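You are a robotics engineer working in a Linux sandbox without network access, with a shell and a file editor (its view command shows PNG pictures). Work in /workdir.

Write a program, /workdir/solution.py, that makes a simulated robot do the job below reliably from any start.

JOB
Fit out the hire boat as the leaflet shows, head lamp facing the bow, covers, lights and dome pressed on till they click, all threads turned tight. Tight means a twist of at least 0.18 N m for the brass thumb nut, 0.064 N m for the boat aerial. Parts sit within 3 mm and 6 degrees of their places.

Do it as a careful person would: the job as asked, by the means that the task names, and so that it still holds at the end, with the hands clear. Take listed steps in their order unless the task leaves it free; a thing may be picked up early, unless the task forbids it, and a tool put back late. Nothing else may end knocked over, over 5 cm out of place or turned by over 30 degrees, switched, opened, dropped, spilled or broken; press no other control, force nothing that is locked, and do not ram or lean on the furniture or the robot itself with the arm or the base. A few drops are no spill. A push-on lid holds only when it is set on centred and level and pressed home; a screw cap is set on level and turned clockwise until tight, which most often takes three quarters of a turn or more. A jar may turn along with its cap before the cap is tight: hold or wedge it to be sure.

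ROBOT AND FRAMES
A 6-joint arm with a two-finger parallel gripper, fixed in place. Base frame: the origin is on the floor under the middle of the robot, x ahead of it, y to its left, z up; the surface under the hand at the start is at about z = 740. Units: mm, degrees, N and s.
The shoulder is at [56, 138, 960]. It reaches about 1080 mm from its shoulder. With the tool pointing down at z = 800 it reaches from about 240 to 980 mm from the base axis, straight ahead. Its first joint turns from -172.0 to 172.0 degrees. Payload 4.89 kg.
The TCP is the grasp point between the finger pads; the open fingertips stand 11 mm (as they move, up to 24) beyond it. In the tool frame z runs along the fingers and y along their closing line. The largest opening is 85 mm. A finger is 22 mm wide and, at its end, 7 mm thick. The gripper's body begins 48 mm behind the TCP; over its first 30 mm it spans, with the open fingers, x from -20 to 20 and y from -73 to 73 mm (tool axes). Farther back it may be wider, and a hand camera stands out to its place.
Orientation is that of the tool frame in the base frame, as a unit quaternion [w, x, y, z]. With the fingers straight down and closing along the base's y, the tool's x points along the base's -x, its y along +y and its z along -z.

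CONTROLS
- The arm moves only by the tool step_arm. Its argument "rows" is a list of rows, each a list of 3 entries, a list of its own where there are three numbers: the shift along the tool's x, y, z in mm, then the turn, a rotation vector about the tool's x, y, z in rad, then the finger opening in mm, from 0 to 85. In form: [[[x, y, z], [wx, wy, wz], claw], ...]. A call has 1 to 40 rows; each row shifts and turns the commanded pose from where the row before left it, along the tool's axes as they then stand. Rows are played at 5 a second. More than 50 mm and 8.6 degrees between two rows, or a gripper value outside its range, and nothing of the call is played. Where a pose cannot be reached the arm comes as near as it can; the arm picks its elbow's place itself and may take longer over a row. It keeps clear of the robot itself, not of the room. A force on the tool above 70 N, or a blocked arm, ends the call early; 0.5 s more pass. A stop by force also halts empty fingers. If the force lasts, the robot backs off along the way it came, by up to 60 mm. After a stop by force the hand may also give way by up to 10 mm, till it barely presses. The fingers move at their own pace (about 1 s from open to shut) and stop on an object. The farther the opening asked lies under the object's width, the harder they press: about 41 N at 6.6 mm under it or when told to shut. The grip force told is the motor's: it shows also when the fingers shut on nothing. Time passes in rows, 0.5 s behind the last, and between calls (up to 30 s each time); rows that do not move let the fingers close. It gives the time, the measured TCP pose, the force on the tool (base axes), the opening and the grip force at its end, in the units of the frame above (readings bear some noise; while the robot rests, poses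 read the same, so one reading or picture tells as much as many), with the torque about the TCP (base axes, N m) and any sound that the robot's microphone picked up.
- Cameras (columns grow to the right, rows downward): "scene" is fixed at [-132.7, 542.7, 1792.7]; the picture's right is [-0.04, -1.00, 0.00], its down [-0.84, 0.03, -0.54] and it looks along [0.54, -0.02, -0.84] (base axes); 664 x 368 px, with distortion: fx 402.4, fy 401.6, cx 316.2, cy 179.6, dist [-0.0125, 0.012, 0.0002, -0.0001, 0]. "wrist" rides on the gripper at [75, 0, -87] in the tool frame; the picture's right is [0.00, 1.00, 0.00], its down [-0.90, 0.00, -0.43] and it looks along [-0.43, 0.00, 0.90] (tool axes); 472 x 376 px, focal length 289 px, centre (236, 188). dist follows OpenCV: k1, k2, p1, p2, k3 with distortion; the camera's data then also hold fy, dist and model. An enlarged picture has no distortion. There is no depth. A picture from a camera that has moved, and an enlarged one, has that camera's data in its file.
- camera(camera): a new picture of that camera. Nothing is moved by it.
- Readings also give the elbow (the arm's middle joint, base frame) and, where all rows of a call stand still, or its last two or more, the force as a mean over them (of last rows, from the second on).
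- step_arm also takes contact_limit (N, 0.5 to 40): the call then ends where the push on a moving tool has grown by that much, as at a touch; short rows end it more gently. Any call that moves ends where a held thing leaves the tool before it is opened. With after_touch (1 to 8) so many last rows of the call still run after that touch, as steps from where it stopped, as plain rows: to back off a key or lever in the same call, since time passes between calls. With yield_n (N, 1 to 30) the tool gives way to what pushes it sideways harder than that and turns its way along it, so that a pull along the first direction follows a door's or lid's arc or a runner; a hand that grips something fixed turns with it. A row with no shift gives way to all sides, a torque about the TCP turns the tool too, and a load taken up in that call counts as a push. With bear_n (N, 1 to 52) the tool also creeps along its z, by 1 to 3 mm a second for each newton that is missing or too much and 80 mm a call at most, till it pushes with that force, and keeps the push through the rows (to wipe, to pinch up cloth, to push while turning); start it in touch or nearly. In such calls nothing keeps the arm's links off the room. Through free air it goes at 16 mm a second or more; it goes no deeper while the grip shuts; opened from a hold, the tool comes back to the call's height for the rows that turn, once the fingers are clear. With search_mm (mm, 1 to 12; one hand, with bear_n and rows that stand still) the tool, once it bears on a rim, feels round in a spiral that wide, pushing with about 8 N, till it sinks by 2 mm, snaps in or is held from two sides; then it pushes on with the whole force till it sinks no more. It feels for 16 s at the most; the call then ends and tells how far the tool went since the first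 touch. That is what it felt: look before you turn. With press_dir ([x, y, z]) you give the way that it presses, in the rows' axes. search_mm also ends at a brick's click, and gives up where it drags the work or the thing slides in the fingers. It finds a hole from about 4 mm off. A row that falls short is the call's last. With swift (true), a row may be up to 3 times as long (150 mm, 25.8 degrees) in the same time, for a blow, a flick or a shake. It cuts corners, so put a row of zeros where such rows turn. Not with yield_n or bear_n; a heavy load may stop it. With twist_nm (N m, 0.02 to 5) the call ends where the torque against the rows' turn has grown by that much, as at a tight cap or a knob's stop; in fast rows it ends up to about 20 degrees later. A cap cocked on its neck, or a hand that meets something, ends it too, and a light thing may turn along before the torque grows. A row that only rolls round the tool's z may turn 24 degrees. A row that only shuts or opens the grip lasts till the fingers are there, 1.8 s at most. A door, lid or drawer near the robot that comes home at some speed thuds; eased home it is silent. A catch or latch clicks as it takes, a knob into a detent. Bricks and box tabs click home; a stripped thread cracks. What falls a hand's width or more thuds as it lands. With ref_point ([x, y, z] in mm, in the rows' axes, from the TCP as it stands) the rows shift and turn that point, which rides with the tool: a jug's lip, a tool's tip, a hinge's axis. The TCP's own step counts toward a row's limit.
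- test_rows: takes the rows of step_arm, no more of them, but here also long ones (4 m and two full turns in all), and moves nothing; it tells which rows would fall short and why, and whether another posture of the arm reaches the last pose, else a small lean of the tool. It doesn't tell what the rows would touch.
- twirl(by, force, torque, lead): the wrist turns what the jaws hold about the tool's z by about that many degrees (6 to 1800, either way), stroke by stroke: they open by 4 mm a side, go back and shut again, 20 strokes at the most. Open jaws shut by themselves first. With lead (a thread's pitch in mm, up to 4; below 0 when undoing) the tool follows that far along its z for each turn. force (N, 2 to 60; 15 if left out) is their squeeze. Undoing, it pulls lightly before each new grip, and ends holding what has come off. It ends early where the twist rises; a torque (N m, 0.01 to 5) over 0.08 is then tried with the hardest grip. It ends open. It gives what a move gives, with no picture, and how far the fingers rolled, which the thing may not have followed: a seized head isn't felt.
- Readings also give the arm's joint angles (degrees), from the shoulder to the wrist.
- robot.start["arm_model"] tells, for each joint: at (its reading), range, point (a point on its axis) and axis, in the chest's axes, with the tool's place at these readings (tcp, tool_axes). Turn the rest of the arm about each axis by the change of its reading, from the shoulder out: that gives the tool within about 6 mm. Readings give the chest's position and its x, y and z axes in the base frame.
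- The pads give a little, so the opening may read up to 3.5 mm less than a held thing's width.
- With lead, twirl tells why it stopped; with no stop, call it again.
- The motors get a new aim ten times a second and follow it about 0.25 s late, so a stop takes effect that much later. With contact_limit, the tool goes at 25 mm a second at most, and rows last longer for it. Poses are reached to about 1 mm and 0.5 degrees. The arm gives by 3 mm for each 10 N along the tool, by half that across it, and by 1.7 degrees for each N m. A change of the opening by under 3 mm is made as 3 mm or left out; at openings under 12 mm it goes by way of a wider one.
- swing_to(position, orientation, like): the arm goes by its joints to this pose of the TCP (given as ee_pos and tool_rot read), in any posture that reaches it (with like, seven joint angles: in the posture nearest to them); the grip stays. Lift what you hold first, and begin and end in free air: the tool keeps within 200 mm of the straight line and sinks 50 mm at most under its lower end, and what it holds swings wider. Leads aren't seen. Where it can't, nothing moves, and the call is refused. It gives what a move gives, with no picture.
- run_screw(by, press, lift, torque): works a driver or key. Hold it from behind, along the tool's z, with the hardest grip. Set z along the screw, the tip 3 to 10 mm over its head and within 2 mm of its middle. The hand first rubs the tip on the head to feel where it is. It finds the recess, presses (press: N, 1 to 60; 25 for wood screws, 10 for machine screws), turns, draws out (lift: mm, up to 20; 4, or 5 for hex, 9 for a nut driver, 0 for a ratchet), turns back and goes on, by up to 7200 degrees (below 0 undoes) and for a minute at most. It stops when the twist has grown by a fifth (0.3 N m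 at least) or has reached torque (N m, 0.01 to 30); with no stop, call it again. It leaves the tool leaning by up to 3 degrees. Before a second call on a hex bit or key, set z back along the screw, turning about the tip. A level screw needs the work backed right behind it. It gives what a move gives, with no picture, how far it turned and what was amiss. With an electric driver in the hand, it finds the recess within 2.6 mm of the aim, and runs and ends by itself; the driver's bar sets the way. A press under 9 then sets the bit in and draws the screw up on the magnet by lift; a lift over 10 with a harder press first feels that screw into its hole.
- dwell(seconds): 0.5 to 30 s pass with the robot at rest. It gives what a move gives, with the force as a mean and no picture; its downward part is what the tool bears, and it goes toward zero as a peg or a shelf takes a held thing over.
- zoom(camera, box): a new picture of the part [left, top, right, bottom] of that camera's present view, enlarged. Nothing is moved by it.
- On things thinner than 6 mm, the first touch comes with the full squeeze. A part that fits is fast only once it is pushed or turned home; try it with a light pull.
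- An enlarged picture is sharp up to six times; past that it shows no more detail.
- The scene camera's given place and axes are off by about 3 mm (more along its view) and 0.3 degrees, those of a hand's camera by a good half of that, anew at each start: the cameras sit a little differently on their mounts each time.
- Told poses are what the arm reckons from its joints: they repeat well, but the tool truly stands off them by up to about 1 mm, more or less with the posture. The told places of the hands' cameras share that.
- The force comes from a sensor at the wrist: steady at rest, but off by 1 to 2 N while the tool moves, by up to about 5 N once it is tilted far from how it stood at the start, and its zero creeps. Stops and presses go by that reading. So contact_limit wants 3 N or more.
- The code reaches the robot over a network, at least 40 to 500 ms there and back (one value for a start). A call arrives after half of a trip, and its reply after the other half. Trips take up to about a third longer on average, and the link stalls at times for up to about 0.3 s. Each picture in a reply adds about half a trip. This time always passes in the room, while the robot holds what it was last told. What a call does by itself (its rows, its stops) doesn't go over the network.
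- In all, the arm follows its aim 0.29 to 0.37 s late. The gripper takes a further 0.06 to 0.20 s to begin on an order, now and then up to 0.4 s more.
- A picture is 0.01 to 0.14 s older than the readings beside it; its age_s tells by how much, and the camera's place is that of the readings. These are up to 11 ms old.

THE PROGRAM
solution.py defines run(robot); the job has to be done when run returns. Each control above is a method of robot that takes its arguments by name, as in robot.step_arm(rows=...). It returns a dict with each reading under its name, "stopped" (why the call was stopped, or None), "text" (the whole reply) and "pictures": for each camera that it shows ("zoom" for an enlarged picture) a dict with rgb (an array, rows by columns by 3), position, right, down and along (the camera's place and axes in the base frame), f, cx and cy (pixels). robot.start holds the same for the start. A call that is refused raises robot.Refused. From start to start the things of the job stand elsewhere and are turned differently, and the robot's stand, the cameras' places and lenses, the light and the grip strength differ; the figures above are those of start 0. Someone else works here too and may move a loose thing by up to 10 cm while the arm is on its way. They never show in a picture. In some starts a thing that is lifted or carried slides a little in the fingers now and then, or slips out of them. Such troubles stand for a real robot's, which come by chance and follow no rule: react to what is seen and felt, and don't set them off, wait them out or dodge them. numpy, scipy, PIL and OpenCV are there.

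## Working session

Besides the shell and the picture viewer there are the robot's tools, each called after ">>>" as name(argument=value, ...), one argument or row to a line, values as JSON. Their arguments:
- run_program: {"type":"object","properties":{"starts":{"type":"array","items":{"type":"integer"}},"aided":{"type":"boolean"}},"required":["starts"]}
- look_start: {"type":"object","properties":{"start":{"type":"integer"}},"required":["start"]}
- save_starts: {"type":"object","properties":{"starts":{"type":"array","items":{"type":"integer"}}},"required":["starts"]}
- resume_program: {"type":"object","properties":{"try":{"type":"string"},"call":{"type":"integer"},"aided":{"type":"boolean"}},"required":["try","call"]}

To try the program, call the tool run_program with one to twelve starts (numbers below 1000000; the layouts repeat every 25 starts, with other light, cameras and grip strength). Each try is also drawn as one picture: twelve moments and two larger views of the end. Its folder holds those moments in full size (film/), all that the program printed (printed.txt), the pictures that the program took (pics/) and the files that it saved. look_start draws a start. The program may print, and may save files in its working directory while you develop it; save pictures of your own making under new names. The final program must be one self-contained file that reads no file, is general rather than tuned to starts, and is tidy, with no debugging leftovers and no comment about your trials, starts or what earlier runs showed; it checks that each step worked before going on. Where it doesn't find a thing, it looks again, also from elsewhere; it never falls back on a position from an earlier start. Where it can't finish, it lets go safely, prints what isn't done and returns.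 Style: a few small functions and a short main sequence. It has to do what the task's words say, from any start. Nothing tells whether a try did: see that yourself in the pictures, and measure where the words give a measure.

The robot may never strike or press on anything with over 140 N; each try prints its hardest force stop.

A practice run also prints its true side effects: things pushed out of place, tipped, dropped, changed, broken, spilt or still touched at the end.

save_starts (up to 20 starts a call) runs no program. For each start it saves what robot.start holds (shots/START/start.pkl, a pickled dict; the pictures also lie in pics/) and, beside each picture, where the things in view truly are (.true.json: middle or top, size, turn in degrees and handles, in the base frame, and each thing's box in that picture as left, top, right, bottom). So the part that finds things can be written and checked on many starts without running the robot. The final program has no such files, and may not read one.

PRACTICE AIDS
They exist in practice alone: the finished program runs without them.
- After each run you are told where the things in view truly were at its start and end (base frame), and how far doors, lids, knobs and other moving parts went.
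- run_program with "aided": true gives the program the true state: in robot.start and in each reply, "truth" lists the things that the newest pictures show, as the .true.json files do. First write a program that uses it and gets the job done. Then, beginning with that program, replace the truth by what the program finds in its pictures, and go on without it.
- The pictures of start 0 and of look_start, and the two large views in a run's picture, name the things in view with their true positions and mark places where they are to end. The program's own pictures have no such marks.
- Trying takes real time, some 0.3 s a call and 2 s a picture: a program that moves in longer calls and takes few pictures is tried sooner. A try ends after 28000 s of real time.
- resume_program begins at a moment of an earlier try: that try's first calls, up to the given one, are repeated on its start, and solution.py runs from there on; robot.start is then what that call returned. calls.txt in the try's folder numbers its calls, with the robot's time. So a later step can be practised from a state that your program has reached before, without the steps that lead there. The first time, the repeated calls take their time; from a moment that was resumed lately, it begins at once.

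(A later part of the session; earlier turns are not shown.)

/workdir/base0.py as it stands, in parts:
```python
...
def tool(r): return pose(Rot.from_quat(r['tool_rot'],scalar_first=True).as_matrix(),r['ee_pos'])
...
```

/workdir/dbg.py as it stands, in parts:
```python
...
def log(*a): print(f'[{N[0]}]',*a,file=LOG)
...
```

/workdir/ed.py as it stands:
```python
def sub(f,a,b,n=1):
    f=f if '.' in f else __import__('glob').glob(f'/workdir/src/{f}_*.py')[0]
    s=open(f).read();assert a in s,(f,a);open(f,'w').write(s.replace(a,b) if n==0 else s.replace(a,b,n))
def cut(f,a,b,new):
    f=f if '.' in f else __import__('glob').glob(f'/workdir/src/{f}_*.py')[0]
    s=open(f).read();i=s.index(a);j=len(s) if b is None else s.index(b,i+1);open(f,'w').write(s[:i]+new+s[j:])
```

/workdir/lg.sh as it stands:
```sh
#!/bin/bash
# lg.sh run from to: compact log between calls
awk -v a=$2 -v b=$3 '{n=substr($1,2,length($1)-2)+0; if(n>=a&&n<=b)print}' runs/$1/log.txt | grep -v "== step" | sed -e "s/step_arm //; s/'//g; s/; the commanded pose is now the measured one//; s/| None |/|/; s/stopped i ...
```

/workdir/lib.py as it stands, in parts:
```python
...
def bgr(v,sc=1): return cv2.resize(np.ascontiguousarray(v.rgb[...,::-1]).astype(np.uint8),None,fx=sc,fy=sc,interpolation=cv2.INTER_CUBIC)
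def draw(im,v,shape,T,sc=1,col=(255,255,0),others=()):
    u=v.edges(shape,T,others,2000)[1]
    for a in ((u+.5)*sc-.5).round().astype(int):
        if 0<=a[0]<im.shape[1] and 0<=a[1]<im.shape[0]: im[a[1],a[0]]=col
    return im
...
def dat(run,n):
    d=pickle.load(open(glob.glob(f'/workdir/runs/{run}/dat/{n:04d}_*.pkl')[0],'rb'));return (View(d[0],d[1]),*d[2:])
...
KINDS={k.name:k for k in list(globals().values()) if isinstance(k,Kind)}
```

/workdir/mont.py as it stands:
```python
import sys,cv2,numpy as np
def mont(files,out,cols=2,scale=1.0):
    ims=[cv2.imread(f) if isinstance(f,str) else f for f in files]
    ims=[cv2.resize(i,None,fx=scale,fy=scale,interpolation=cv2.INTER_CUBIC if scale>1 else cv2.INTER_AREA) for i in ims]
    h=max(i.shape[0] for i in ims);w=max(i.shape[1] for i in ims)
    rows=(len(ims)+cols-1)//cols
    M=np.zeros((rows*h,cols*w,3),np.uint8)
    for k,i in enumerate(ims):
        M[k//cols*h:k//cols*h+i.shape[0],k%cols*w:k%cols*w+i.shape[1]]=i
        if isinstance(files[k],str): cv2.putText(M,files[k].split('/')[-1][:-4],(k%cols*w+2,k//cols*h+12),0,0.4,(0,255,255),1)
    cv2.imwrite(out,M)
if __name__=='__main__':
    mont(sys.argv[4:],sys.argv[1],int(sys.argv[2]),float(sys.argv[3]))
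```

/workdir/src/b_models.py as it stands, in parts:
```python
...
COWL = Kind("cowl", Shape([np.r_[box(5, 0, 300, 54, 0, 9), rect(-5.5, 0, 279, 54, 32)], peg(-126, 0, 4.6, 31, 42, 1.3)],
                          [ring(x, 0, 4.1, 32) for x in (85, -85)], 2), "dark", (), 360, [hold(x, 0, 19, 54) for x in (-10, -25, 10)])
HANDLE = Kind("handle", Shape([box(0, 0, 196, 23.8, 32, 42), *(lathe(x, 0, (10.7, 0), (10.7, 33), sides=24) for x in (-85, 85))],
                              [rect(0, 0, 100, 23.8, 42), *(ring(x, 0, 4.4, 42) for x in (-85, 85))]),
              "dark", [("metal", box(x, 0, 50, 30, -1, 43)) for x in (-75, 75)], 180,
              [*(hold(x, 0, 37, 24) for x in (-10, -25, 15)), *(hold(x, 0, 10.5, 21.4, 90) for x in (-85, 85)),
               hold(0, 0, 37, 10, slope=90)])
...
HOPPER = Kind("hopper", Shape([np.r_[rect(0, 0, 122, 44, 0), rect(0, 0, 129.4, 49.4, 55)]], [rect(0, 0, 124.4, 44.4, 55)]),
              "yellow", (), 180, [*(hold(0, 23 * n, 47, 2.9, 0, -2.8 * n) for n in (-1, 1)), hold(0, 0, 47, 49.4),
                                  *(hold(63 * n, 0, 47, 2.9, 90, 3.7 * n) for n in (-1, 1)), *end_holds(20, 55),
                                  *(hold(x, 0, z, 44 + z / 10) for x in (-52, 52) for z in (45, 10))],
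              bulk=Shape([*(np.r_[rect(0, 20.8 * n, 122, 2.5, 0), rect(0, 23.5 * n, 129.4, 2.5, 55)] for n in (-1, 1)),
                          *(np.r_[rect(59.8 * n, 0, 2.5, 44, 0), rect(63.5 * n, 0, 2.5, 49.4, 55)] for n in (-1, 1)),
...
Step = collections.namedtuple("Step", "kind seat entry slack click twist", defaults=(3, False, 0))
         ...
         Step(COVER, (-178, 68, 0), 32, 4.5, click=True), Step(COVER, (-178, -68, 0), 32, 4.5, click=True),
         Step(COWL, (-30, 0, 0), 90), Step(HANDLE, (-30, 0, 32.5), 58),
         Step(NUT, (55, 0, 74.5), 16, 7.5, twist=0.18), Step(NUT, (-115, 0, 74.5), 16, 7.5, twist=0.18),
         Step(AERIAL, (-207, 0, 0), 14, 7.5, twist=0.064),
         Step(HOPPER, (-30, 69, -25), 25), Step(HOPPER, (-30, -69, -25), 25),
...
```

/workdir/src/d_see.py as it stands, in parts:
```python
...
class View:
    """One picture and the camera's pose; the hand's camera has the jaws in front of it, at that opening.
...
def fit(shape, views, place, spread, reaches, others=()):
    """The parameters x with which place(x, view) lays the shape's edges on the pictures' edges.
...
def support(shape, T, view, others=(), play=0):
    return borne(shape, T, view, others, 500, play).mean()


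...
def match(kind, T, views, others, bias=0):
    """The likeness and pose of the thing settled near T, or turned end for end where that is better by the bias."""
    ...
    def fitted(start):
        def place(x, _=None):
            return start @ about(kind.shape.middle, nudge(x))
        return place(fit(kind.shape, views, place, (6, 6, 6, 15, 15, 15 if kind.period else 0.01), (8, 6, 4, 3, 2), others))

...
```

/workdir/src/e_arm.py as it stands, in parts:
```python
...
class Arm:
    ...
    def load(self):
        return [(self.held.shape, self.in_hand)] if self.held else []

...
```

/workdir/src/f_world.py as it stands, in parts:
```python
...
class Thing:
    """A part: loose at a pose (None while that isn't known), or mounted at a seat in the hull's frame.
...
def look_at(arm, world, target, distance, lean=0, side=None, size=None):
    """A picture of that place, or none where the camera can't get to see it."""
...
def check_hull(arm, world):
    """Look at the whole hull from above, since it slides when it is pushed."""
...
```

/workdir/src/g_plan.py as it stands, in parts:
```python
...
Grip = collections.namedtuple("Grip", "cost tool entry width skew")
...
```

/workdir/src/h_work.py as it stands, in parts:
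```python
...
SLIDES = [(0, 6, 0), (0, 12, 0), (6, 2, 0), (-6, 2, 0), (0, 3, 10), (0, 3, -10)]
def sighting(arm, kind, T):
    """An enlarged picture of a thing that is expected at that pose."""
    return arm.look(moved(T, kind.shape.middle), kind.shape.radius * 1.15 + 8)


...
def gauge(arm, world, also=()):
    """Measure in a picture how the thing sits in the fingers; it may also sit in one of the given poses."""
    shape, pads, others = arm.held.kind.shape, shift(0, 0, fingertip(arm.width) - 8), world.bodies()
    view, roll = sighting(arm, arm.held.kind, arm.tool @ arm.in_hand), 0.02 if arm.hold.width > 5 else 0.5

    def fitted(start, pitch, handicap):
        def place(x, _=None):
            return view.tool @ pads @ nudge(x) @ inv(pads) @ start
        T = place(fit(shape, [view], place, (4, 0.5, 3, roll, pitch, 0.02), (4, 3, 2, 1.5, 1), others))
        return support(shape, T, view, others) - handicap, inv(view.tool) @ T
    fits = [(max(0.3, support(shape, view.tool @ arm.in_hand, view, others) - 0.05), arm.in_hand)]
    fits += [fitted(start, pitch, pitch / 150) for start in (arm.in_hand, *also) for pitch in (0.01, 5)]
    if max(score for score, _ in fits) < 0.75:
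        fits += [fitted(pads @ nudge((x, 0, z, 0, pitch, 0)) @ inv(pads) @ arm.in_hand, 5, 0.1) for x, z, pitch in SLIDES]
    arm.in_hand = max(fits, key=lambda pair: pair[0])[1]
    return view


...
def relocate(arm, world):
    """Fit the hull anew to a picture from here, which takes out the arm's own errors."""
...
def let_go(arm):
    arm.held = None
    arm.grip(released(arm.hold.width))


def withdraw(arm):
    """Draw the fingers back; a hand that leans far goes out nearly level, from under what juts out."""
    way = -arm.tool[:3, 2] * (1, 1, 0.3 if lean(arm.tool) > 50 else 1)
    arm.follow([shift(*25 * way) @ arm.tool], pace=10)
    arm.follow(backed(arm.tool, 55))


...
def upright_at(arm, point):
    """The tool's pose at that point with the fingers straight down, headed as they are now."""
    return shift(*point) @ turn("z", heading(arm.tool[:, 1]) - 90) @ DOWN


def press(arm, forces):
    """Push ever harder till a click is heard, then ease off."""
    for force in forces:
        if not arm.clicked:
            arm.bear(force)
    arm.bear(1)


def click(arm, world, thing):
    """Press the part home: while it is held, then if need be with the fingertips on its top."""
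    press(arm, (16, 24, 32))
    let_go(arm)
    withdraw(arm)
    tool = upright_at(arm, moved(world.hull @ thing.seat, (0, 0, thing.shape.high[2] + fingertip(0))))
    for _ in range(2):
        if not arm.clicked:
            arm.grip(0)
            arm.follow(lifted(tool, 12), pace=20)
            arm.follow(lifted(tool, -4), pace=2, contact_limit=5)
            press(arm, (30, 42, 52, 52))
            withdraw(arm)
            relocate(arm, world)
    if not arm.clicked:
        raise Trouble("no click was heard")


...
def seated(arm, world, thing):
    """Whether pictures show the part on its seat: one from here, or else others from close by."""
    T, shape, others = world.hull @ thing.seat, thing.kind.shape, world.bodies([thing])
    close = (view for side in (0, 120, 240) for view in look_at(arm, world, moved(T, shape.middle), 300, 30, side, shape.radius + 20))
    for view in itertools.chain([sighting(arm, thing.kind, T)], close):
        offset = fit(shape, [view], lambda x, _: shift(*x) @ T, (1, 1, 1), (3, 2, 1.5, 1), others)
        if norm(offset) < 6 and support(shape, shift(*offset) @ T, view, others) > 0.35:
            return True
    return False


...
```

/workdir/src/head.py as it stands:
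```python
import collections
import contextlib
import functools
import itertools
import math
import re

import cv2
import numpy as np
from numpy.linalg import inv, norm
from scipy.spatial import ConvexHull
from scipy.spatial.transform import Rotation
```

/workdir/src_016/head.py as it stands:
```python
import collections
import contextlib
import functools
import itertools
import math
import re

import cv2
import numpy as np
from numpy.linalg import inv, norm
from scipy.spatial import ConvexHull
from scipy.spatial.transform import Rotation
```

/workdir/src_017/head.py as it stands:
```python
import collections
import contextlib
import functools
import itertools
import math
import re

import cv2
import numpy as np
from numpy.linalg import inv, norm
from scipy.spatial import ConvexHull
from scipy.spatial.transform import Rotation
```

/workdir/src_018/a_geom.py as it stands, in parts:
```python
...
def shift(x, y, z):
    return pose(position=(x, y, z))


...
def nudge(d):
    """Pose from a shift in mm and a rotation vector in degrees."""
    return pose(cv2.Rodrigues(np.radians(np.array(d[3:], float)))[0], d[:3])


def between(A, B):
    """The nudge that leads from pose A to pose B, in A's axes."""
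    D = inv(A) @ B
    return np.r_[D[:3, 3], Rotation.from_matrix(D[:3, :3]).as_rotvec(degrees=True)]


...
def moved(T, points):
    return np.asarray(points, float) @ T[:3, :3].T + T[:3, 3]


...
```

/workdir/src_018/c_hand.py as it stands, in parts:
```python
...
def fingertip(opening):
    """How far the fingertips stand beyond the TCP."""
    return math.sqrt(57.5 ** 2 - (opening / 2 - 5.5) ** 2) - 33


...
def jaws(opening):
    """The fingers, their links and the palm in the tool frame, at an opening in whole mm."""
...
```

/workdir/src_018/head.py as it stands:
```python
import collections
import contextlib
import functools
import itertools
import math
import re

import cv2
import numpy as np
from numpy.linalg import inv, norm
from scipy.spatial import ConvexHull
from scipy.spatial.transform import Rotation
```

```bash
cd /workdir && ./lg.sh 018_start77 535 640; echo; ./lg.sh 018_start80 572 880 | grep -v "hull \["
```

```text
[540] gauge* [ 1.1 0.4 0.3 0.1 -0. 0. ] sup 0.79 w 2.7
[543] gauge [-1. -0.4 0. -0.1 -0. 0. ] sup 0.81 w 2.7
[544] hull [ 0. -0.9 0.8 -0. 0. 0. ] sup 0.95
[547] gauge [ 2.1 -0.3 -4.5 0.9 1.7 -0. ] sup 0.73 w 2.7
[548] hull [-0. -0.5 -0.8 0. -0. 0. ] sup 0.98
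[551] gauge [ 0.1 -0.3 -1.6 0.9 -0. -0. ] sup 0.80 w 2.7
[555] gauge [ 0.1 -0.4 -2.3 1.2 -0. 0. ] sup 0.76 w 2.7
[556] hull [ 0.2 0.9 0.2 -0. 0. -0.1] sup 0.95
[558] {cl: 5} dz=29.3 F [-2.5, -0.6, -0.4] w 2.7 | row 3: CONTACT | 
[559] {bear_n: 10, search_mm: 3.5} dz=8.2 F [-0.9, 0.3, 0.6] w 2.7 | row 5: SANK | went: [-1.8, -1.1, -20.3]
[560] {bear_n: 1} dz=8.2 F [-1.2, 0.5, 0.6] w 2.7 | 
[561] {cl: 5} dz=8.2 F [-0.2, 0.6, 0.6] w 2.7 | row 3: CONTACT | 
[562] {bear_n: 10, search_mm: 3.5} dz=7.8 F [0.8, -7.8, 9.5] w 2.7 | went: [-7.6, -0.5, -0.2]
[563] {bear_n: 1} dz=7.9 F [1.9, -6.5, 0.6] w 2.7 | 
[564] {cl: 5} dz=8.0 F [1.4, -3.3, 1.7] w 2.7 | row 3: CONTACT | 
[565] {bear_n: 10, search_mm: 3.5} dz=7.5 F [-5.8, -0.4, 7.0] w 3.3 | went: [-2.8, -2.7, -0.6]
[566] {bear_n: 1} dz=7.6 F [-4.8, 1.7, 0.6] w 3.3 | 
[567] {cl: 5} dz=7.5 F [-3.0, 0.0, 1.2] w 2.7 | row 4: CONTACT | 
[570] gauge [-0.5 0.6 6.8 -1.4 0.2 -0. ] sup 0.84 w 2.7
[571] hull [ 0. 1.3 -0.1 0. 0. -1.5] sup 0.79
[575] hull [-2.4 0.7 -0.2 0. -0. 0.2] sup 0.75
[579] hull [ 0.1 -0.6 0.2 -0. 0. -0.1] sup 0.69
[585] {cl: 5} dz=25.7 F [-0.3, 1.1, 0.5] w 2.7 | row 4: CONTACT | 
[586] {bear_n: 10, search_mm: 3.5} dz=24.0 F [0.6, 0.5, 6.5] w 2.7 | went: [0.4, -0.2, -1.3]
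[587] {bear_n: 1} dz=24.9 F [-0.5, 1.7, 0.7] w 2.7 | 
[588] {cl: 5} dz=24.8 F [-1.1, 0.9, 1.2] w 2.7 | row 3: CONTACT | 
[589] {bear_n: 10, search_mm: 3.5} dz=23.9 F [0.1, 2.0, 4.8] w 2.7 | went: [-0.3, -0.9, -0.5]
[590] {bear_n: 1} dz=24.8 F [0.3, 1.0, 1.0] w 2.7 | 
[591] {cl: 5} dz=24.6 F [-0.6, 1.3, 0.0] w 2.7 | row 3: CONTACT | 
[592] {bear_n: 10, search_mm: 3.5} dz=24.0 F [-1.6, -0.6, 7.1] w 2.7 | went: [0.6, -0.3, -0.2]
[593] {bear_n: 1} dz=24.5 F [-0.4, 0.8, 0.9] w 2.7 | 
[594] {cl: 5} dz=24.2 F [-0.7, 0.9, 0.8] w 2.7 | row 3: CONTACT | 
[598] gauge [-0.4 0.4 -1. -0.1 1.4 0. ] sup 0.84 w 2.7
[599] {cl: 7} dz=-55.8 F [0.6, 0.5, -0.5] w 2.7 | 
[600] {cl: 3} dz=-59.2 F [0.4, 0.0, 0.7] w 2.7 | row 7: CONTACT | 
[615] examine hopper up off 1 n4 like 0.76 true d1 tilt0 vouched
[618] overview [ 0.6 -11.6 0.7] sup 0.84 3
[618] hopper up at [265. 640. 741.] mount tilt 3 w 2.9 cost 0.0 skew 0 clock 1588.1 real 2738
[629] gauge* [-0.5 0.1 0.8 0.2 0.8 -0. ] sup 0.78 w 2.7
[633] gauge [ 0.6 -0.4 -1.3 0.7 0. -0. ] sup 0.80 w 2.7
[634] hull [ 0. -0.9 0. -0. -0. 0. ] sup 0.95

[577] hopper up at [601. 675. 741.] mount tilt 3 w 2.9 cost 0.0 skew 0 clock 1387.8 real 2419
[586] {} F [-1.4, 1.1, 0.1] w 0.0 | row 7: the held thing left the tool | 
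[586] !! pick it slipped out of the fingers w [23.1, 2.8, 0.0]
[604] examine hopper y off 1 n4 like 0.65 true d1 tilt87 
[604] searched 15 calls; missing []
[604] hopper up at [224. 535. 741.] mount tilt 3 w 2.9 cost 0.0 skew 0 clock 1436.6 real 2493
[615] gauge* [-0.1 0.4 1.9 -1.1 -0. -0. ] sup 0.81 w 2.8
[619] gauge [ 0.2 -0.1 -1.1 -0.1 0. -0. ] sup 0.82 w 2.8
[623] gauge [ 0.1 0.1 1.3 -0.7 1.3 -0. ] sup 0.87 w 2.8
[634] {cl: 5} dz=23.8 F [-0.5, 0.5, 0.4] w 2.8 | row 5: CONTACT | 
[635] {bear_n: 10, search_mm: 3.5} dz=-2.3 F [-0.6, 0.7, 1.7] w 2.8 | row 5: SANK | went: [-1.0, -1.1, -25.4]
[636] {bear_n: 1} dz=-1.9 F [-0.5, 1.5, 1.1] w 2.8 | 
[637] {cl: 5} dz=-2.1 F [-0.3, 1.1, 3.9] w 2.8 | 
[645] hopper y at [621. 643. 763.] haul tilt 90 w 55 cost 10.0 skew 0 clock 1506.4 real 2573
[656] gauge* [-0.1 0.4 1.3 -0. -0.6 0. ] sup 0.83 w 54.9
[661] {cl: 3} F [-1.6, 1.1, 0.0] w 54.9 | row 9: CONTACT | 
[676] examine hopper y off 1 n4 like 0.66 true d1 tilt87 vouched
[679] hopper y at [450. 516. 763.] right tilt 30 w 2.9 cost 6.0 skew 0 clock 1587.2 real 2647
[690] gauge* [-0.1 0.3 1.2 0.3 -0. -0. ] sup 0.78 w 2.8
[691] {} F [-0.5, 1.3, 0.7] w 0.0 | row 9: the held thing left the tool | heard: thud
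[691] !! park it slipped out of the fingers w [2.8, 2.8, 0.0]
[709] examine hopper y off 0 n4 like 0.57 true d1 tilt87 
[709] searched 15 calls; missing []
[709] hopper y at [363. 510. 763.] right tilt 30 w 2.9 cost 6.0 skew 0 clock 1645.6 real 2730
[720] gauge* [-0.9 0.3 -0. 0.4 -0.5 -0. ] sup 0.79 w 2.8
[725] {cl: 3} F [-1.3, 0.6, 0.8] w 2.8 | row 7: CONTACT | 
[740] examine hopper up off 2 n4 like 0.74 true d1 tilt0 vouched
[743] hopper up at [357. 535. 741.] mount tilt 3 w 2.9 cost 0.0 skew 0 clock 1733.9 real 2829
[754] gauge* [ 0.3 0.4 1.6 -0.9 0. -0. ] sup 0.84 w 2.8
[755] {} F [-2.1, 1.3, 0.3] w 0.0 | row 6: the held thing left the tool | heard: thud
[774] examine hopper y off 0 n4 like 0.58 true d1 tilt87 
[774] searched 16 calls; missing []
[774] hopper y at [373. 583. 763.] haul tilt 90 w 55 cost 10.0 skew 0 clock 1790.7 real 2912
[785] gauge* [-1.1 0.4 2.1 -0. -0. 0. ] sup 0.86 w 54.9
[790] {cl: 3} F [-1.7, 1.1, 1.3] w 54.9 | row 10: CONTACT | 
[805] examine hopper y off 0 n4 like 0.56 true d1 tilt87 vouched
[808] hopper y at [411. 582. 763.] right tilt 30 w 2.9 cost 6.0 skew 0 clock 1884.3 real 3016
[819] gauge* [-1.6 0.3 1.1 0.4 -0. -0. ] sup 0.70 w 2.8
[822] gauge [ 0.1 -0.1 -1. 0.2 11.8 0. ] sup 0.75 w 2.8
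[824] {cl: 3} F [-0.9, 1.6, 1.2] w 2.8 | row 8: CONTACT | 
[839] examine hopper up off 3 n4 like 0.73 true d1 tilt0 vouched
[842] hopper up at [393. 599. 741.] mount tilt 3 w 2.9 cost 0.0 skew 0 clock 1957.2 real 3098
[853] gauge* [ 0. 0.4 1.5 -1. 0. -0. ] sup 0.84 w 2.8
[857] gauge [ 0.4 -0.1 1.2 -1.1 0.8 -0. ] sup 0.88 w 2.8
[872] {cl: 5} dz=22.4 F [-0.7, 1.5, 1.5] w 2.8 | row 6: CONTACT | 
[873] {bear_n: 10, search_mm: 3.5} dz=-3.2 F [-0.5, 0.6, 1.7] w 2.8 | row 5: SANK | went: [0.3, -0.2, -25.4]
[874] {bear_n: 1} dz=-2.9 F [-1.2, 1.0, 0.6] w 2.8 | 
[875] {cl: 5} dz=-2.9 F [-1.5, 1.0, 0.6] w 2.8 | 
```

```bash
cd /workdir && cat > y11.py <<'P'
import glob,re,collections
N=collections.Counter();S=collections.Counter();L=[]
for f in sorted(glob.glob('runs/01[3-9]_*/log.txt')+glob.glob('runs/02*/log.txt')):
    key=None;forced=False
    for l in open(f):
        m=re.match(r'\[\d+\] (.*) (up|x|y|top) at .* (mount|haul|right) tilt \S+ w (\S+)',l)
        if m: key=(m[1],m[4]);N[key]+=1;forced=False
        if 'FORCED' in l: forced=True
        if 'slipped' in l and not forced and key: S[key]+=1;L.append((f.split('/')[1],key[0]))
for k in sorted(N): 
    if S[k] or N[k]>15: print(k,S[k],'/',N[k])
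print(collections.Counter(r for r,k in L))
P
python3 y11.py; grep -h "left the tool" runs/018_start80/log.txt | cut -c1-250; sed -n 583,587p runs/018_start80/calls.txt
```

```text
('aerial', '8') 0 / 32
('cowl', '54') 0 / 36
('dome', '36') 0 / 26
('drive motor', '28') 1 / 73
('green light', '23') 1 / 78
('handle', '24') 0 / 28
('head lamp', '42') 0 / 96
('hopper', '2.9') 2 / 73
('motor cover', '46') 0 / 78
('power pack', '36') 1 / 96
('radio receiver', '26') 0 / 34
('red light', '23') 1 / 81
('speed controller', '36') 0 / 35
('thumb nut', '29.3') 0 / 58
Counter({'017_start59': 2, '018_start80': 2, '016_start27': 1, '018_start83': 1})
[586]     step_arm {}  F [-1.4, 1.1, 0.1] M [-0.16, -0.15, -0.06] w 0.0 | stopped in row 7: the held thing left the tool; the commanded pose is now the measured one | 
[691]     step_arm {}  F [-0.5, 1.3, 0.7] M [-0.08, 0.06, -0.07] w 0.0 | stopped in row 9: the held thing left the tool; the commanded pose is now the measured one | heard: thud
[755]     step_arm {}  F [-2.1, 1.3, 0.3] M [-0.21, -0.26, -0.06] w 0.0 | stopped in row 6: the held thing left the tool; the commanded pose is now the measured one | heard: thud
583 1398.7 s step_arm
584 1399.6 s step_arm
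585 1401.4 s step_arm
586 1403.3 s step_arm
587 1407.6 s step_arm
```

```bash
cd /workdir && sed -i "s/if 'slipped' in l and not forced/if 'left the tool' in l and not forced/" y11.py && python3 y11.py; grep -c slipped runs/01[78]*/printed.txt | tr '\n' ' '; grep -h slipped runs/01[378]*/printed.txt | sort | uniq -c
```

```text
('aerial', '8') 2 / 32
('cowl', '54') 1 / 36
('dome', '36') 0 / 26
('drive motor', '28') 1 / 73
('green light', '23') 1 / 78
('handle', '24') 3 / 28
('head lamp', '42') 0 / 96
('hopper', '2.9') 4 / 73
('motor cover', '46') 0 / 78
('power pack', '36') 2 / 96
('radio receiver', '26') 0 / 34
('red light', '23') 3 / 81
('speed controller', '36') 0 / 35
('thumb nut', '29.3') 1 / 58
Counter({'016_start25': 4, '017_start56': 3, '017_start59': 3, '018_start80': 3, '016_start27': 1, '016_start28': 1, '016_start29': 1, '017_start60': 1, '018_start83': 1})
runs/017_start50/printed.txt:0 runs/017_start51/printed.txt:0 runs/017_start52/printed.txt:0 runs/017_start53/printed.txt:0 runs/017_start54/printed.txt:0 runs/017_start55/printed.txt:0 runs/017_start56/printed.txt:3 runs/017_start57/printed.txt:0 runs/017_start58/printed.txt:0 runs/017_start59/printed.txt:3 runs/017_start60/printed.txt:1 runs/017_start61/printed.txt:0 runs/018_start75/printed.txt:0 runs/018_start76/printed.txt:0 runs/018_start77/printed.txt:0 runs/018_start78/printed.txt:0 runs/018_start79/printed.txt:0 runs/018_start80/printed.txt:3 runs/018_start81/printed.txt:0 runs/018_start82/printed.txt:0 runs/018_start83/printed.txt:1 runs/018_start84/printed.txt:0 runs/018_start85/printed.txt:0 runs/018_start86/printed.txt:0       2 aerial: it slipped out of the fingers
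      2 drive motor: it slipped out of the fingers
      2 green light: it slipped out of the fingers
      2 handle: it slipped out of the fingers
      1 head lamp: it slipped out of the fingers
      5 hopper: it slipped out of the fingers
      1 motor cover: it slipped out of the fingers
      2 power pack: it slipped out of the fingers
      1 red light: it slipped out of the fingers
      1 thumb nut: it slipped out of the fingers
```

```bash
cd /workdir && python3 - <<'P'
from lib import *
ims=[]
for n in (540,543,547,551,555,570):
    v,name,b,a,width,star=dat('018_start77',n);v.screens=[(jaws(round(width)),v.tool)]
    im=bgr(v,1.4);draw(im,v,HOPPER.shape,v.tool@a,1.4,(255,0,0));ims.append(im)
mont(ims,'tmp/a.png',3)
P
```

```text
(no output)
```

View /workdir/tmp/a.png

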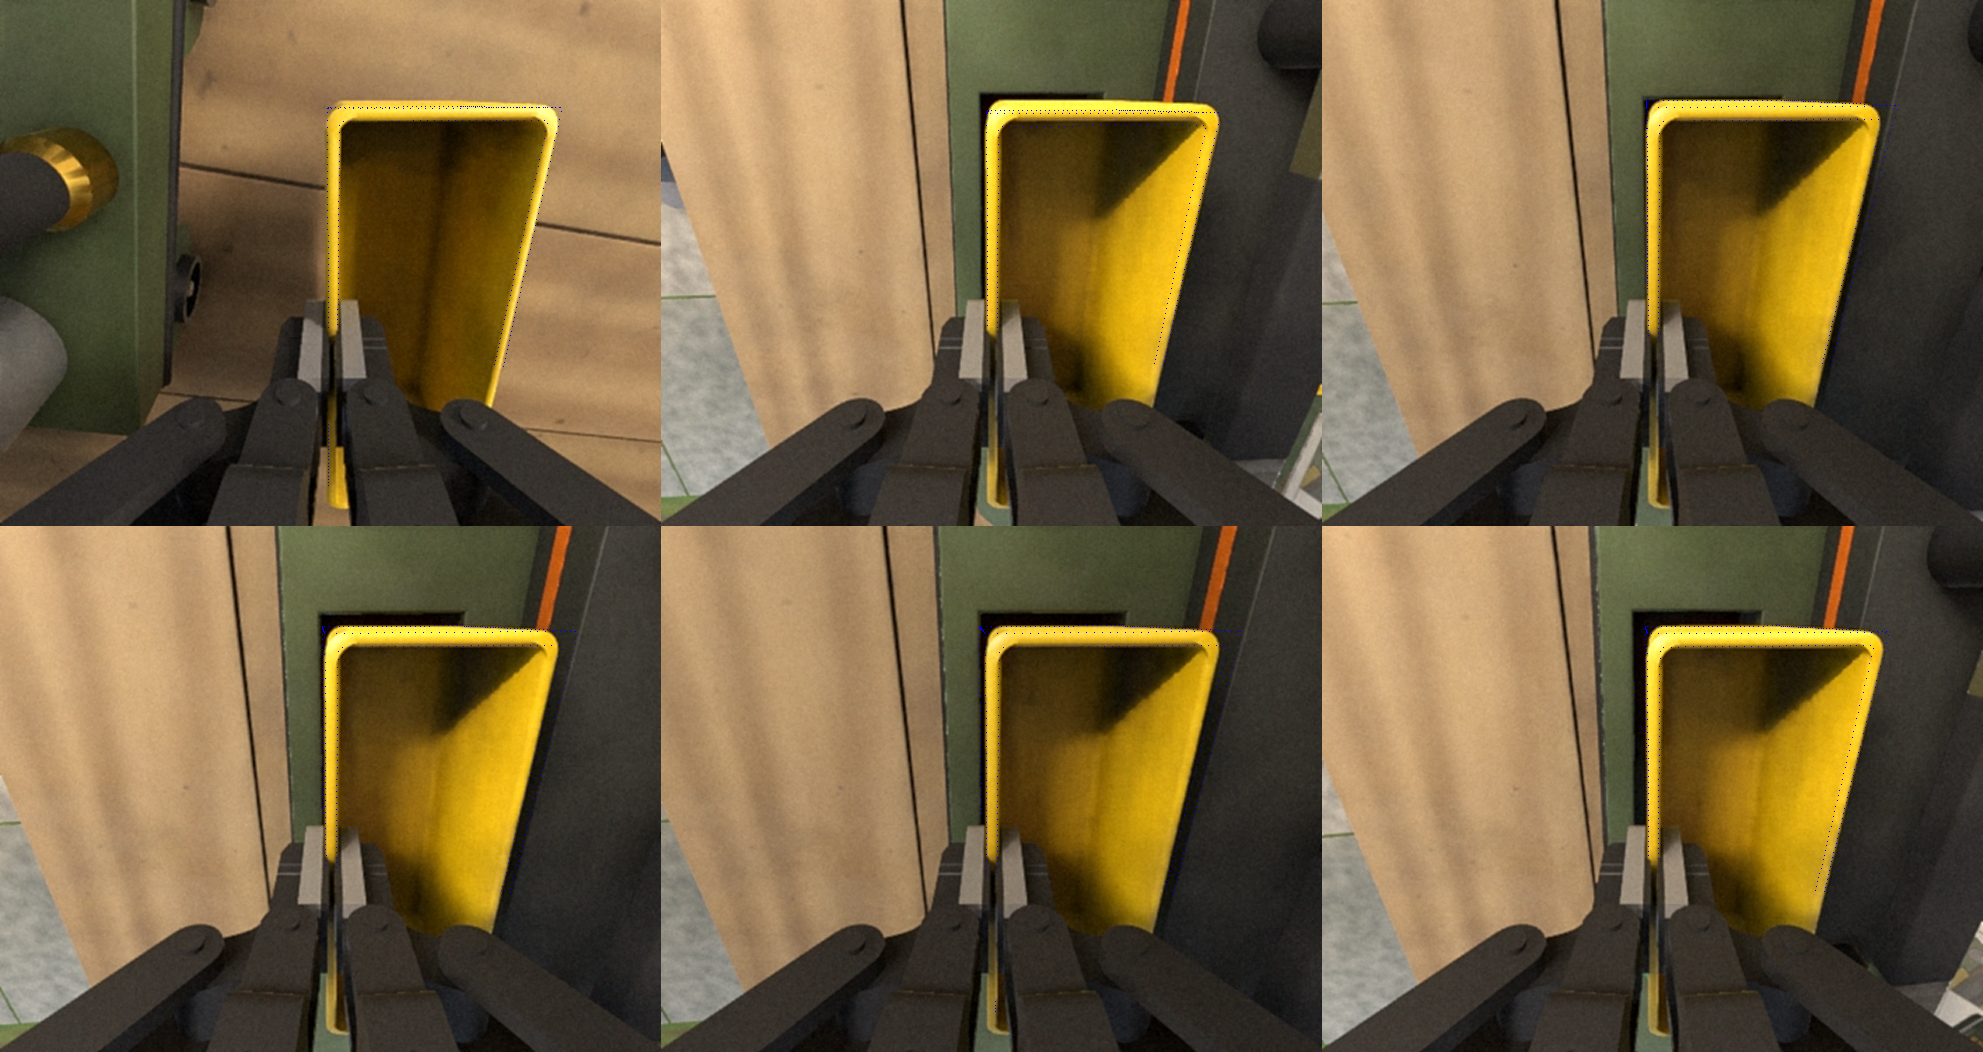

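```bash
cd /workdir && cat > y12.py <<'P'
from lib import *
import multiprocessing as mp
def job(f):
    p,c,name,b,a,width,star=pickle.load(open(f,'rb'));k=KINDS[name]
    P=shift(0,0,fingertip(width)-8);d=between(P,a@inv(b)@P)
    if norm(d[:3])<1.6 and abs(d[3:]).max()<2.2 or abs(d[3:]).max()>30: return None
    v=View(p,c,width);s0,s1=(support(k.shape,v.tool@X,v) for X in (b,a))
    return name,f.split('/')[1][:3]+'/'+f.split('/')[1][-2:],f[-13:-9],d,s0,s1
R=[x for x in mp.Pool(2).map(job,sorted(glob.glob('runs/01[78]*/dat/*_hand.pkl'))) if x]
for name,r,n,d,s0,s1 in sorted(R,key=lambda x:(x[0],norm(x[3][:3]))):
    if norm(d[:3])>2.2 or abs(d[3:]).max()>2.5: print(name[-7:],r,n,d[[0,2,3,4]].round(1),'%.2f %+.2f'%(s0,s1-s0))
P
python3 y12.py
```

```text
aerial 017/56 0805 [-1.2  2.  -0.   0. ] 0.78 +0.09
aerial 018/77 0469 [-0.9  2.2  0.   0. ] 0.86 +0.01
aerial 018/80 0561 [ 2.3 -1.1  0.  -1.2] 0.61 +0.03
aerial 018/82 0551 [ 0.9 -2.6 -0.   0. ] 0.70 -0.01
aerial 018/83 0543 [-2.1  2.3 -0.  -0. ] 0.68 +0.14
aerial 018/84 0531 [-2.9  4.5  0.   1.1] 0.83 +0.02
aerial 017/53 0467 [-4.3  3.3  0.   1.4] 0.73 +0.08
dome 017/50 0743 [-2.9  2.5 -0.   8.2] 0.97 -0.06
dome 017/51 1045 [-1.9  4.3 -0.   0. ] 0.98 -0.18
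dome 017/50 0755 [ 3.2 -3.5 -0.   0. ] 0.58 +0.03
dome 017/50 0747 [-3.8  3.8 -0.   0. ] 0.48 +0.05
e motor 017/60 0177 [ 1.1  2.9 -0.  -0. ] 0.37 +0.49
n light 017/60 0647 [-0.2 -0.2  0.   3.2] 0.69 +0.24
n light 017/56 1258 [-0.1 -0.5 -0.   2.8] 0.92 +0.01
n light 017/50 0567 [ 1. -2.  0. -0.] 0.85 +0.10
n light 018/83 0719 [  3.9  -5.5   0.  -28.3] 0.19 +0.77
handle 018/76 0433 [ 1.7 -1.   0.   2.8] 0.88 +0.04
handle 018/76 0425 [ 1.1 -2.1 -0.   0. ] 0.84 +0.06
handle 017/53 0365 [ 1.3 -2.  -0.   0. ] 0.75 +0.12
handle 018/79 0368 [ 1.2 -2.3  0.   0. ] 0.80 +0.12
ad lamp 017/57 0643 [-0.3  0.2 -0.   2.6] 0.92 +0.04
ad lamp 018/77 0689 [-1.6  1.4 -7.5  0. ] 0.40 +0.50
hopper 017/56 0862 [-0.4 -0.5 -3.6 -1. ] 0.36 +0.40
hopper 017/56 1050 [-0.8 -0.1 -1.5 -6. ] 0.50 +0.20
hopper 018/80 0822 [ 0.1 -1.   0.2 11.8] 0.25 +0.50
hopper 017/56 0896 [ 0.   1.2 -3.   0. ] 0.74 +0.11
hopper 017/56 0904 [-0.6 -1.1 -5.6  1.6] 0.33 +0.23
hopper 017/56 0908 [-0.  -1.5 -7.5 -0. ] 0.43 +0.21
hopper 017/56 0920 [1.4 0.1 7.3 2.9] 0.32 +0.21
hopper 017/51 0579 [-0.2  2.2 -0.1  0.8] 0.67 +0.19
hopper 017/54 0470 [0.  2.2 2.  0. ] 0.66 +0.22
hopper 018/78 0592 [-0.4  2.2 -1.  -0. ] 0.73 +0.14
hopper 018/78 0522 [ 0.6  2.2 -1.3  0. ] 0.61 +0.30
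hopper 018/77 0555 [ 0.1 -2.3  1.2 -0. ] 0.68 +0.08
hopper 018/81 0514 [ 0.1  2.2 -0.9 -0. ] 0.83 +0.06
hopper 017/56 0924 [-1.5  1.5  1.8 10.8] 0.17 +0.40
hopper 017/56 0900 [ 0.1 -2.4 -3.6 -1.8] 0.24 +0.52
hopper 018/80 0785 [-1.1  2.1 -0.  -0. ] 0.38 +0.48
hopper 017/51 0676 [0.2 2.4 0.2 0.7] 0.59 +0.29
hopper 017/60 0558 [-1.4  1.9 -0.7  1. ] 0.68 +0.27
hopper 017/56 1062 [-0.3 -2.5  0.8 -0. ] 0.51 +0.10
hopper 017/57 0491 [0.6 2.4 0.4 0.7] 0.47 +0.38
hopper 017/55 0564 [-0.1  2.6  0.5  0.7] 0.64 +0.20
hopper 017/55 0535 [0.1 2.7 0.6 0. ] 0.58 +0.33
hopper 017/58 0525 [-0.1  2.7  0.2  0. ] 0.58 +0.31
hopper 017/59 0644 [0.2 2.7 0.1 0. ] 0.68 +0.19
hopper 018/82 0626 [ 0.4  2.7 -1.2  0. ] 0.51 +0.34
hopper 018/79 0508 [-1.8  2.5  1.2 -0. ] 0.33 +0.37
hopper 018/81 0482 [-1.3 -2.9  0.4 -2.8] 0.71 +0.17
hopper 017/54 0437 [-1.   3.1  0.4  0.9] 0.56 +0.37
hopper 017/56 1034 [  0.6  -3.3   0.4 -12.2] 0.50 +0.32
hopper 017/56 1058 [-1.5 -3.1  0.4  0. ] 0.48 +0.18
hopper 017/53 0505 [-0.4  3.5 -0.3  0.9] 0.60 +0.26
hopper 018/82 0597 [ 0.4 -4.   0.4  0. ] 0.84 +0.04
hopper 017/59 0648 [0.4 4.4 0.  0. ] 0.65 +0.21
hopper 018/77 0547 [ 2.1 -4.5  0.9  1.7] 0.69 +0.04
hopper 017/51 0648 [ 0.1  5.4  2.  -0. ] 0.60 +0.27
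hopper 018/76 0617 [-0.6  5.9 -0.3 -0. ] 0.79 +0.02
hopper 017/56 1054 [ 0.5 -6.1  0.4 -3.7] 0.58 +0.11
hopper 018/76 0613 [ 1.1  6.2 -1.   0.6] 0.47 +0.32
hopper 018/77 0570 [-0.5  6.8 -1.4  0.2] 0.64 +0.20
hopper 017/56 1099 [  1.9   6.6  -2.  -23. ] 0.44 +0.27
hopper 017/56 1074 [-2.6  8.1  0.2  0. ] 0.40 +0.22
er pack 017/53 0118 [ 0.5  3.  -0.   0. ] 0.55 +0.38
er pack 018/83 0048 [ 1.1  3.1  0.  -0. ] 0.37 +0.57
er pack 018/80 0045 [ 0.1  3.6 -0.  -0. ] 0.40 +0.55
er pack 017/61 0050 [-0.   4.5 -0.   0. ] 0.31 +0.63
er pack 017/53 0060 [0.1 4.9 0.  0. ] 0.27 +0.65
er pack 017/60 0073 [0.1 5.2 0.  0. ] 0.27 +0.69
eceiver 017/51 0165 [ 0.3  3.6 -0.   0. ] 0.40 +0.51
eceiver 018/80 0172 [ 0.8  3.9 -0.  -1.3] 0.51 +0.41
eceiver 017/56 0135 [ 0.6  4.4 -0.  -0. ] 0.44 +0.48
d light 017/53 0775 [-1.1  2.   0.   0. ] 0.85 +0.05
d light 017/54 0644 [-0.9 -1.5  0.   9.6] 0.65 +0.30
d light 017/53 0712 [ 1.3 -2.6 -0.   3.3] 0.68 +0.18
d light 017/53 0779 [ 1.7 -3.2 -0.   0. ] 0.86 +0.09
troller 018/80 0108 [0.2 2.4 0.  0. ] 0.63 +0.23
umb nut 017/60 0437 [ 2.1 -1.3 -0.  -0. ] 0.56 +0.38
```

```bash
cd /workdir && python3 - <<'P'
from ed import *
cut('h','    def fitted(start, pitch, handicap):','    arm.in_hand = max(fits','''    def fitted(start, pitch):
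        def place(x, _=None):
            return view.tool @ pads @ nudge(x) @ inv(pads) @ start
        T = place(fit(shape, [view], place, (4, 0.5, 3, roll, pitch, 0.02), (4, 3, 2, 1.5, 1), others))
        slide = norm(between(inv(arm.in_hand) @ pads, inv(T) @ view.tool @ pads)[:3])
        return support(shape, T, view, others) - pitch / 150 - min(slide, 6) / 50, inv(view.tool) @ T
    fits = [(max(0.24, support(shape, view.tool @ arm.in_hand, view, others) - 0.04), arm.in_hand)]
    fits += [fitted(start, pitch) for start in (arm.in_hand, *also) for pitch in (0.01, 5)]
    if max(score for score, _ in fits) < 0.75:
        fits += [fitted(pads @ nudge((x, 0, z, 0, pitch, 0)) @ inv(pads) @ arm.in_hand, 5) for x, z, pitch in SLIDES]
''')
# seats and presses after the hull may have been dragged
sub('h','''    press(arm, (16, 24, 32))
    let_go(arm)
    withdraw(arm)
    tool = upright_at(arm, moved(world.hull @ thing.seat, (0, 0, thing.shape.high[2] + fingertip(0))))
''','''    press(arm, (16, 24, 32))
    top = moved(world.hull @ thing.seat, (0, 0, thing.shape.high[2] + fingertip(0)))
    tool = upright_at(arm, (*(arm.tool @ arm.in_hand)[:2, 3], top[2]))
    let_go(arm)
    withdraw(arm)
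''')
sub('h','''            withdraw(arm)
            relocate(arm, world)
    if not arm.clicked:''','''            withdraw(arm)
    if not arm.clicked:''')
sub('h','''    """Whether pictures show the part on its seat: one from here, or else others from close by."""
    T, shape, others = world.hull @ thing.seat, thing.kind.shape, world.bodies([thing])
    close = (view for side in (0, 120, 240) for view in look_at(arm, world, moved(T, shape.middle), 300, 30, side, shape.radius + 20))
    for view in itertools.chain([sighting(arm, thing.kind, T)], close):
        offset = fit(shape, [view], lambda x, _: shift(*x) @ T, (1, 1, 1), (3, 2, 1.5, 1), others)
        if norm(offset) < 6 and support(shape, shift(*offset) @ T, view, others) > 0.35:
            return True
    return False
''','''    """Whether pictures show the part on its seat: one from here, or else, with the hull located anew, others from close by."""
    def shown(view):
        T, others = world.hull @ thing.seat, world.bodies([thing])
        offset = fit(shape, [view], lambda x, _: shift(*x) @ T, (1, 1, 1), (3, 2, 1.5, 1), others)
        return norm(offset) < 6 and support(shape, shift(*offset) @ T, view, others) > 0.35
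    shape = thing.kind.shape
    if shown(sighting(arm, thing.kind, world.hull @ thing.seat)):
        return True
    check_hull(arm, world)
    middle = moved(world.hull @ thing.seat, shape.middle)
    return any(shown(view) for side in (0, 120, 240) for view in look_at(arm, world, middle, 300, 30, side, shape.radius + 20))
''')
sub('b','Step(COWL, (-30, 0, 0), 90), Step(HANDLE, (-30, 0, 32.5), 58),','Step(COWL, (-30, 0, 0), 90, 4), Step(HANDLE, (-30, 0, 32.5), 58, 5.5),')
sub('b','16, 7.5, twist=0.18','16, 9.5, twist=0.18',0)
sub('b','14, 7.5, twist=0.064','14, 8.5, twist=0.064')
P
cat > y13.py <<'P'
from lib import *
import multiprocessing as mp
class W:
    def bodies(s): return ()
def job(f):
    global sighting
    p,c,name,b,a,width,star=pickle.load(open(f,'rb'));k=KINDS[name]
    P=shift(0,0,fingertip(width)-8);d=between(P,a@inv(b)@P)
    if norm(d[:3])<2.2 and abs(d[3:]).max()<2.5 or abs(d[3:]).max()>25: return None
    v=View(p,c,width)
    class A: held=Thing(k);in_hand=b;tool=v.tool;hold=Grip(0,0,0,width,0)
    A.width=width;sighting=lambda *a:v
    gauge(A,W());e=between(P,A.in_hand@inv(b)@P)
    if abs(e-d).max()>1: return f'{name[-7:]} {f.split("/")[1][:3]}/{f.split("/")[1][-2:]} {f[-13:-9]} {d[[0,2,3,4]].round(1)} -> {e[[0,2,3,4]].round(1)}'
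for x in sorted(x for x in mp.Pool(2).map(job,sorted(glob.glob('runs/01[78]*/dat/*_hand.pkl'))) if x): print(x)
P
python3 y13.py
```

```text
multiprocessing.pool.RemoteTraceback: 
"""
Traceback (most recent call last):
  File "/workdir/y13.py", line 13, in job
    gauge(A,W());e=between(P,A.in_hand@inv(b)@P)
    ~~~~~^^^^^^^
  File "/workdir/src/h_work.py", line 62, in gauge
    view, roll = sighting(arm, arm.held.kind, arm.tool @ arm.in_hand), 0.02 if arm.hold.width > 5 else 0.5
                 ~~~~~~~~^^^^^^^^^^^^^^^^^^^^^^^^^^^^^^^^^^^^^^^^^^^^
  File "/workdir/src/h_work.py", line 8, in sighting
    return arm.look(moved(T, kind.shape.middle), kind.shape.radius * 1.15 + 8)
           ^^^^^^^^
AttributeError: type object 'A' has no attribute 'look'
"""

The above exception was the direct cause of the following exception:

Traceback (most recent call last):
  File "/workdir/y13.py", line 15, in <module>
    for x in sorted(x for x in mp.Pool(2).map(job,sorted(glob.glob('runs/01[78]*/dat/*_hand.pkl'))) if x): print(x)
                               ~~~~~~~~~~~~~~^^^^^^^^^^^^^^^^^^^^^^^^^^^^^^^^^^^^^^^^^^^^^^^^^^^^^^
AttributeError: type object 'A' has no attribute 'look'
```

```bash
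cd /workdir && sed -i 's/;sighting=lambda \*a:v/;A.look=lambda *a:v/; /global sighting/d' y13.py && python3 y13.py
```

```text
ad lamp 018/77 0689 [-1.6  1.4 -7.5  0. ] -> [ 0.9 -2.5 -0.  -0.9]
aerial 017/53 0467 [-4.3  3.3  0.   1.4] -> [-1.7  2.1 -0.   0. ]
aerial 018/77 0469 [-0.9  2.2  0.   0. ] -> [0. 0. 0. 0.]
aerial 018/80 0561 [ 2.3 -1.1  0.  -1.2] -> [ 0.3 -0.9  0.  -0. ]
aerial 018/82 0551 [ 0.9 -2.6 -0.   0. ] -> [-0.  0. -0. -0.]
aerial 018/84 0531 [-2.9  4.5  0.   1.1] -> [0. 0. 0. 0.]
d light 017/53 0712 [ 1.3 -2.6 -0.   3.3] -> [ 1.  -1.7 -0.   0. ]
dome 017/50 0743 [-2.9  2.5 -0.   8.2] -> [-0.  0. -0. -0.]
dome 017/50 0747 [-3.8  3.8 -0.   0. ] -> [ 2.2 -2.5  0.  -0. ]
dome 017/50 0755 [ 3.2 -3.5 -0.   0. ] -> [2.8 0.5 0.  7.7]
dome 017/51 1045 [-1.9  4.3 -0.   0. ] -> [-0. -0. -0.  0.]
handle 018/76 0433 [ 1.7 -1.   0.   2.8] -> [-0.  -0.1 -0.   0. ]
hopper 017/51 0648 [ 0.1  5.4  2.  -0. ] -> [ 0.   4.7  0.9 -0. ]
hopper 017/54 0470 [0.  2.2 2.  0. ] -> [0.1 1.8 0.3 0. ]
hopper 017/56 0862 [-0.4 -0.5 -3.6 -1. ] -> [ 0.6 -1.6 -2.4 -1.3]
hopper 017/56 0896 [ 0.   1.2 -3.   0. ] -> [ 0.   0.3 -1.6  0. ]
hopper 017/56 0900 [ 0.1 -2.4 -3.6 -1.8] -> [ 0.3 -4.8 -0.3 -1.8]
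hopper 017/56 0904 [-0.6 -1.1 -5.6  1.6] -> [-0.5 -4.  -0.   1.7]
hopper 017/56 0908 [-0.  -1.5 -7.5 -0. ] -> [-0.2 -0.8 -0.  -0. ]
hopper 017/56 0920 [1.4 0.1 7.3 2.9] -> [ 0.7 -4.1  0.5 -0. ]
hopper 017/56 0924 [-1.5  1.5  1.8 10.8] -> [-1.5  2.   0.7 10.7]
hopper 017/56 1050 [-0.8 -0.1 -1.5 -6. ] -> [ -0.2  -0.1  -0.3 -14.3]
hopper 017/56 1054 [ 0.5 -6.1  0.4 -3.7] -> [ 0.9 -2.5  0.5 -9.6]
hopper 017/56 1062 [-0.3 -2.5  0.8 -0. ] -> [-0.1  0.6 -0.1  3.9]
hopper 017/56 1074 [-2.6  8.1  0.2  0. ] -> [-0.3  9.3 -0.1 -3.9]
hopper 017/56 1099 [  1.9   6.6  -2.  -23. ] -> [  2.1   6.9  -0.9 -24.5]
hopper 017/60 0558 [-1.4  1.9 -0.7  1. ] -> [ 0.4 -2.  -0.9  0. ]
hopper 018/76 0613 [ 1.1  6.2 -1.   0.6] -> [ 0.6 12.1 -1.2  1. ]
hopper 018/76 0617 [-0.6  5.9 -0.3 -0. ] -> [0. 0. 0. 0.]
hopper 018/77 0547 [ 2.1 -4.5  0.9  1.7] -> [-0.  0. -0.  0.]
hopper 018/77 0555 [ 0.1 -2.3  1.2 -0. ] -> [-0.3  3.8  1.3 -0.1]
hopper 018/77 0570 [-0.5  6.8 -1.4  0.2] -> [-0.2  2.2 -1.4  0. ]
hopper 018/79 0508 [-1.8  2.5  1.2 -0. ] -> [-1.3  1.2  0.7 -0.9]
hopper 018/82 0597 [ 0.4 -4.   0.4  0. ] -> [-0. -0. -0.  0.]
```

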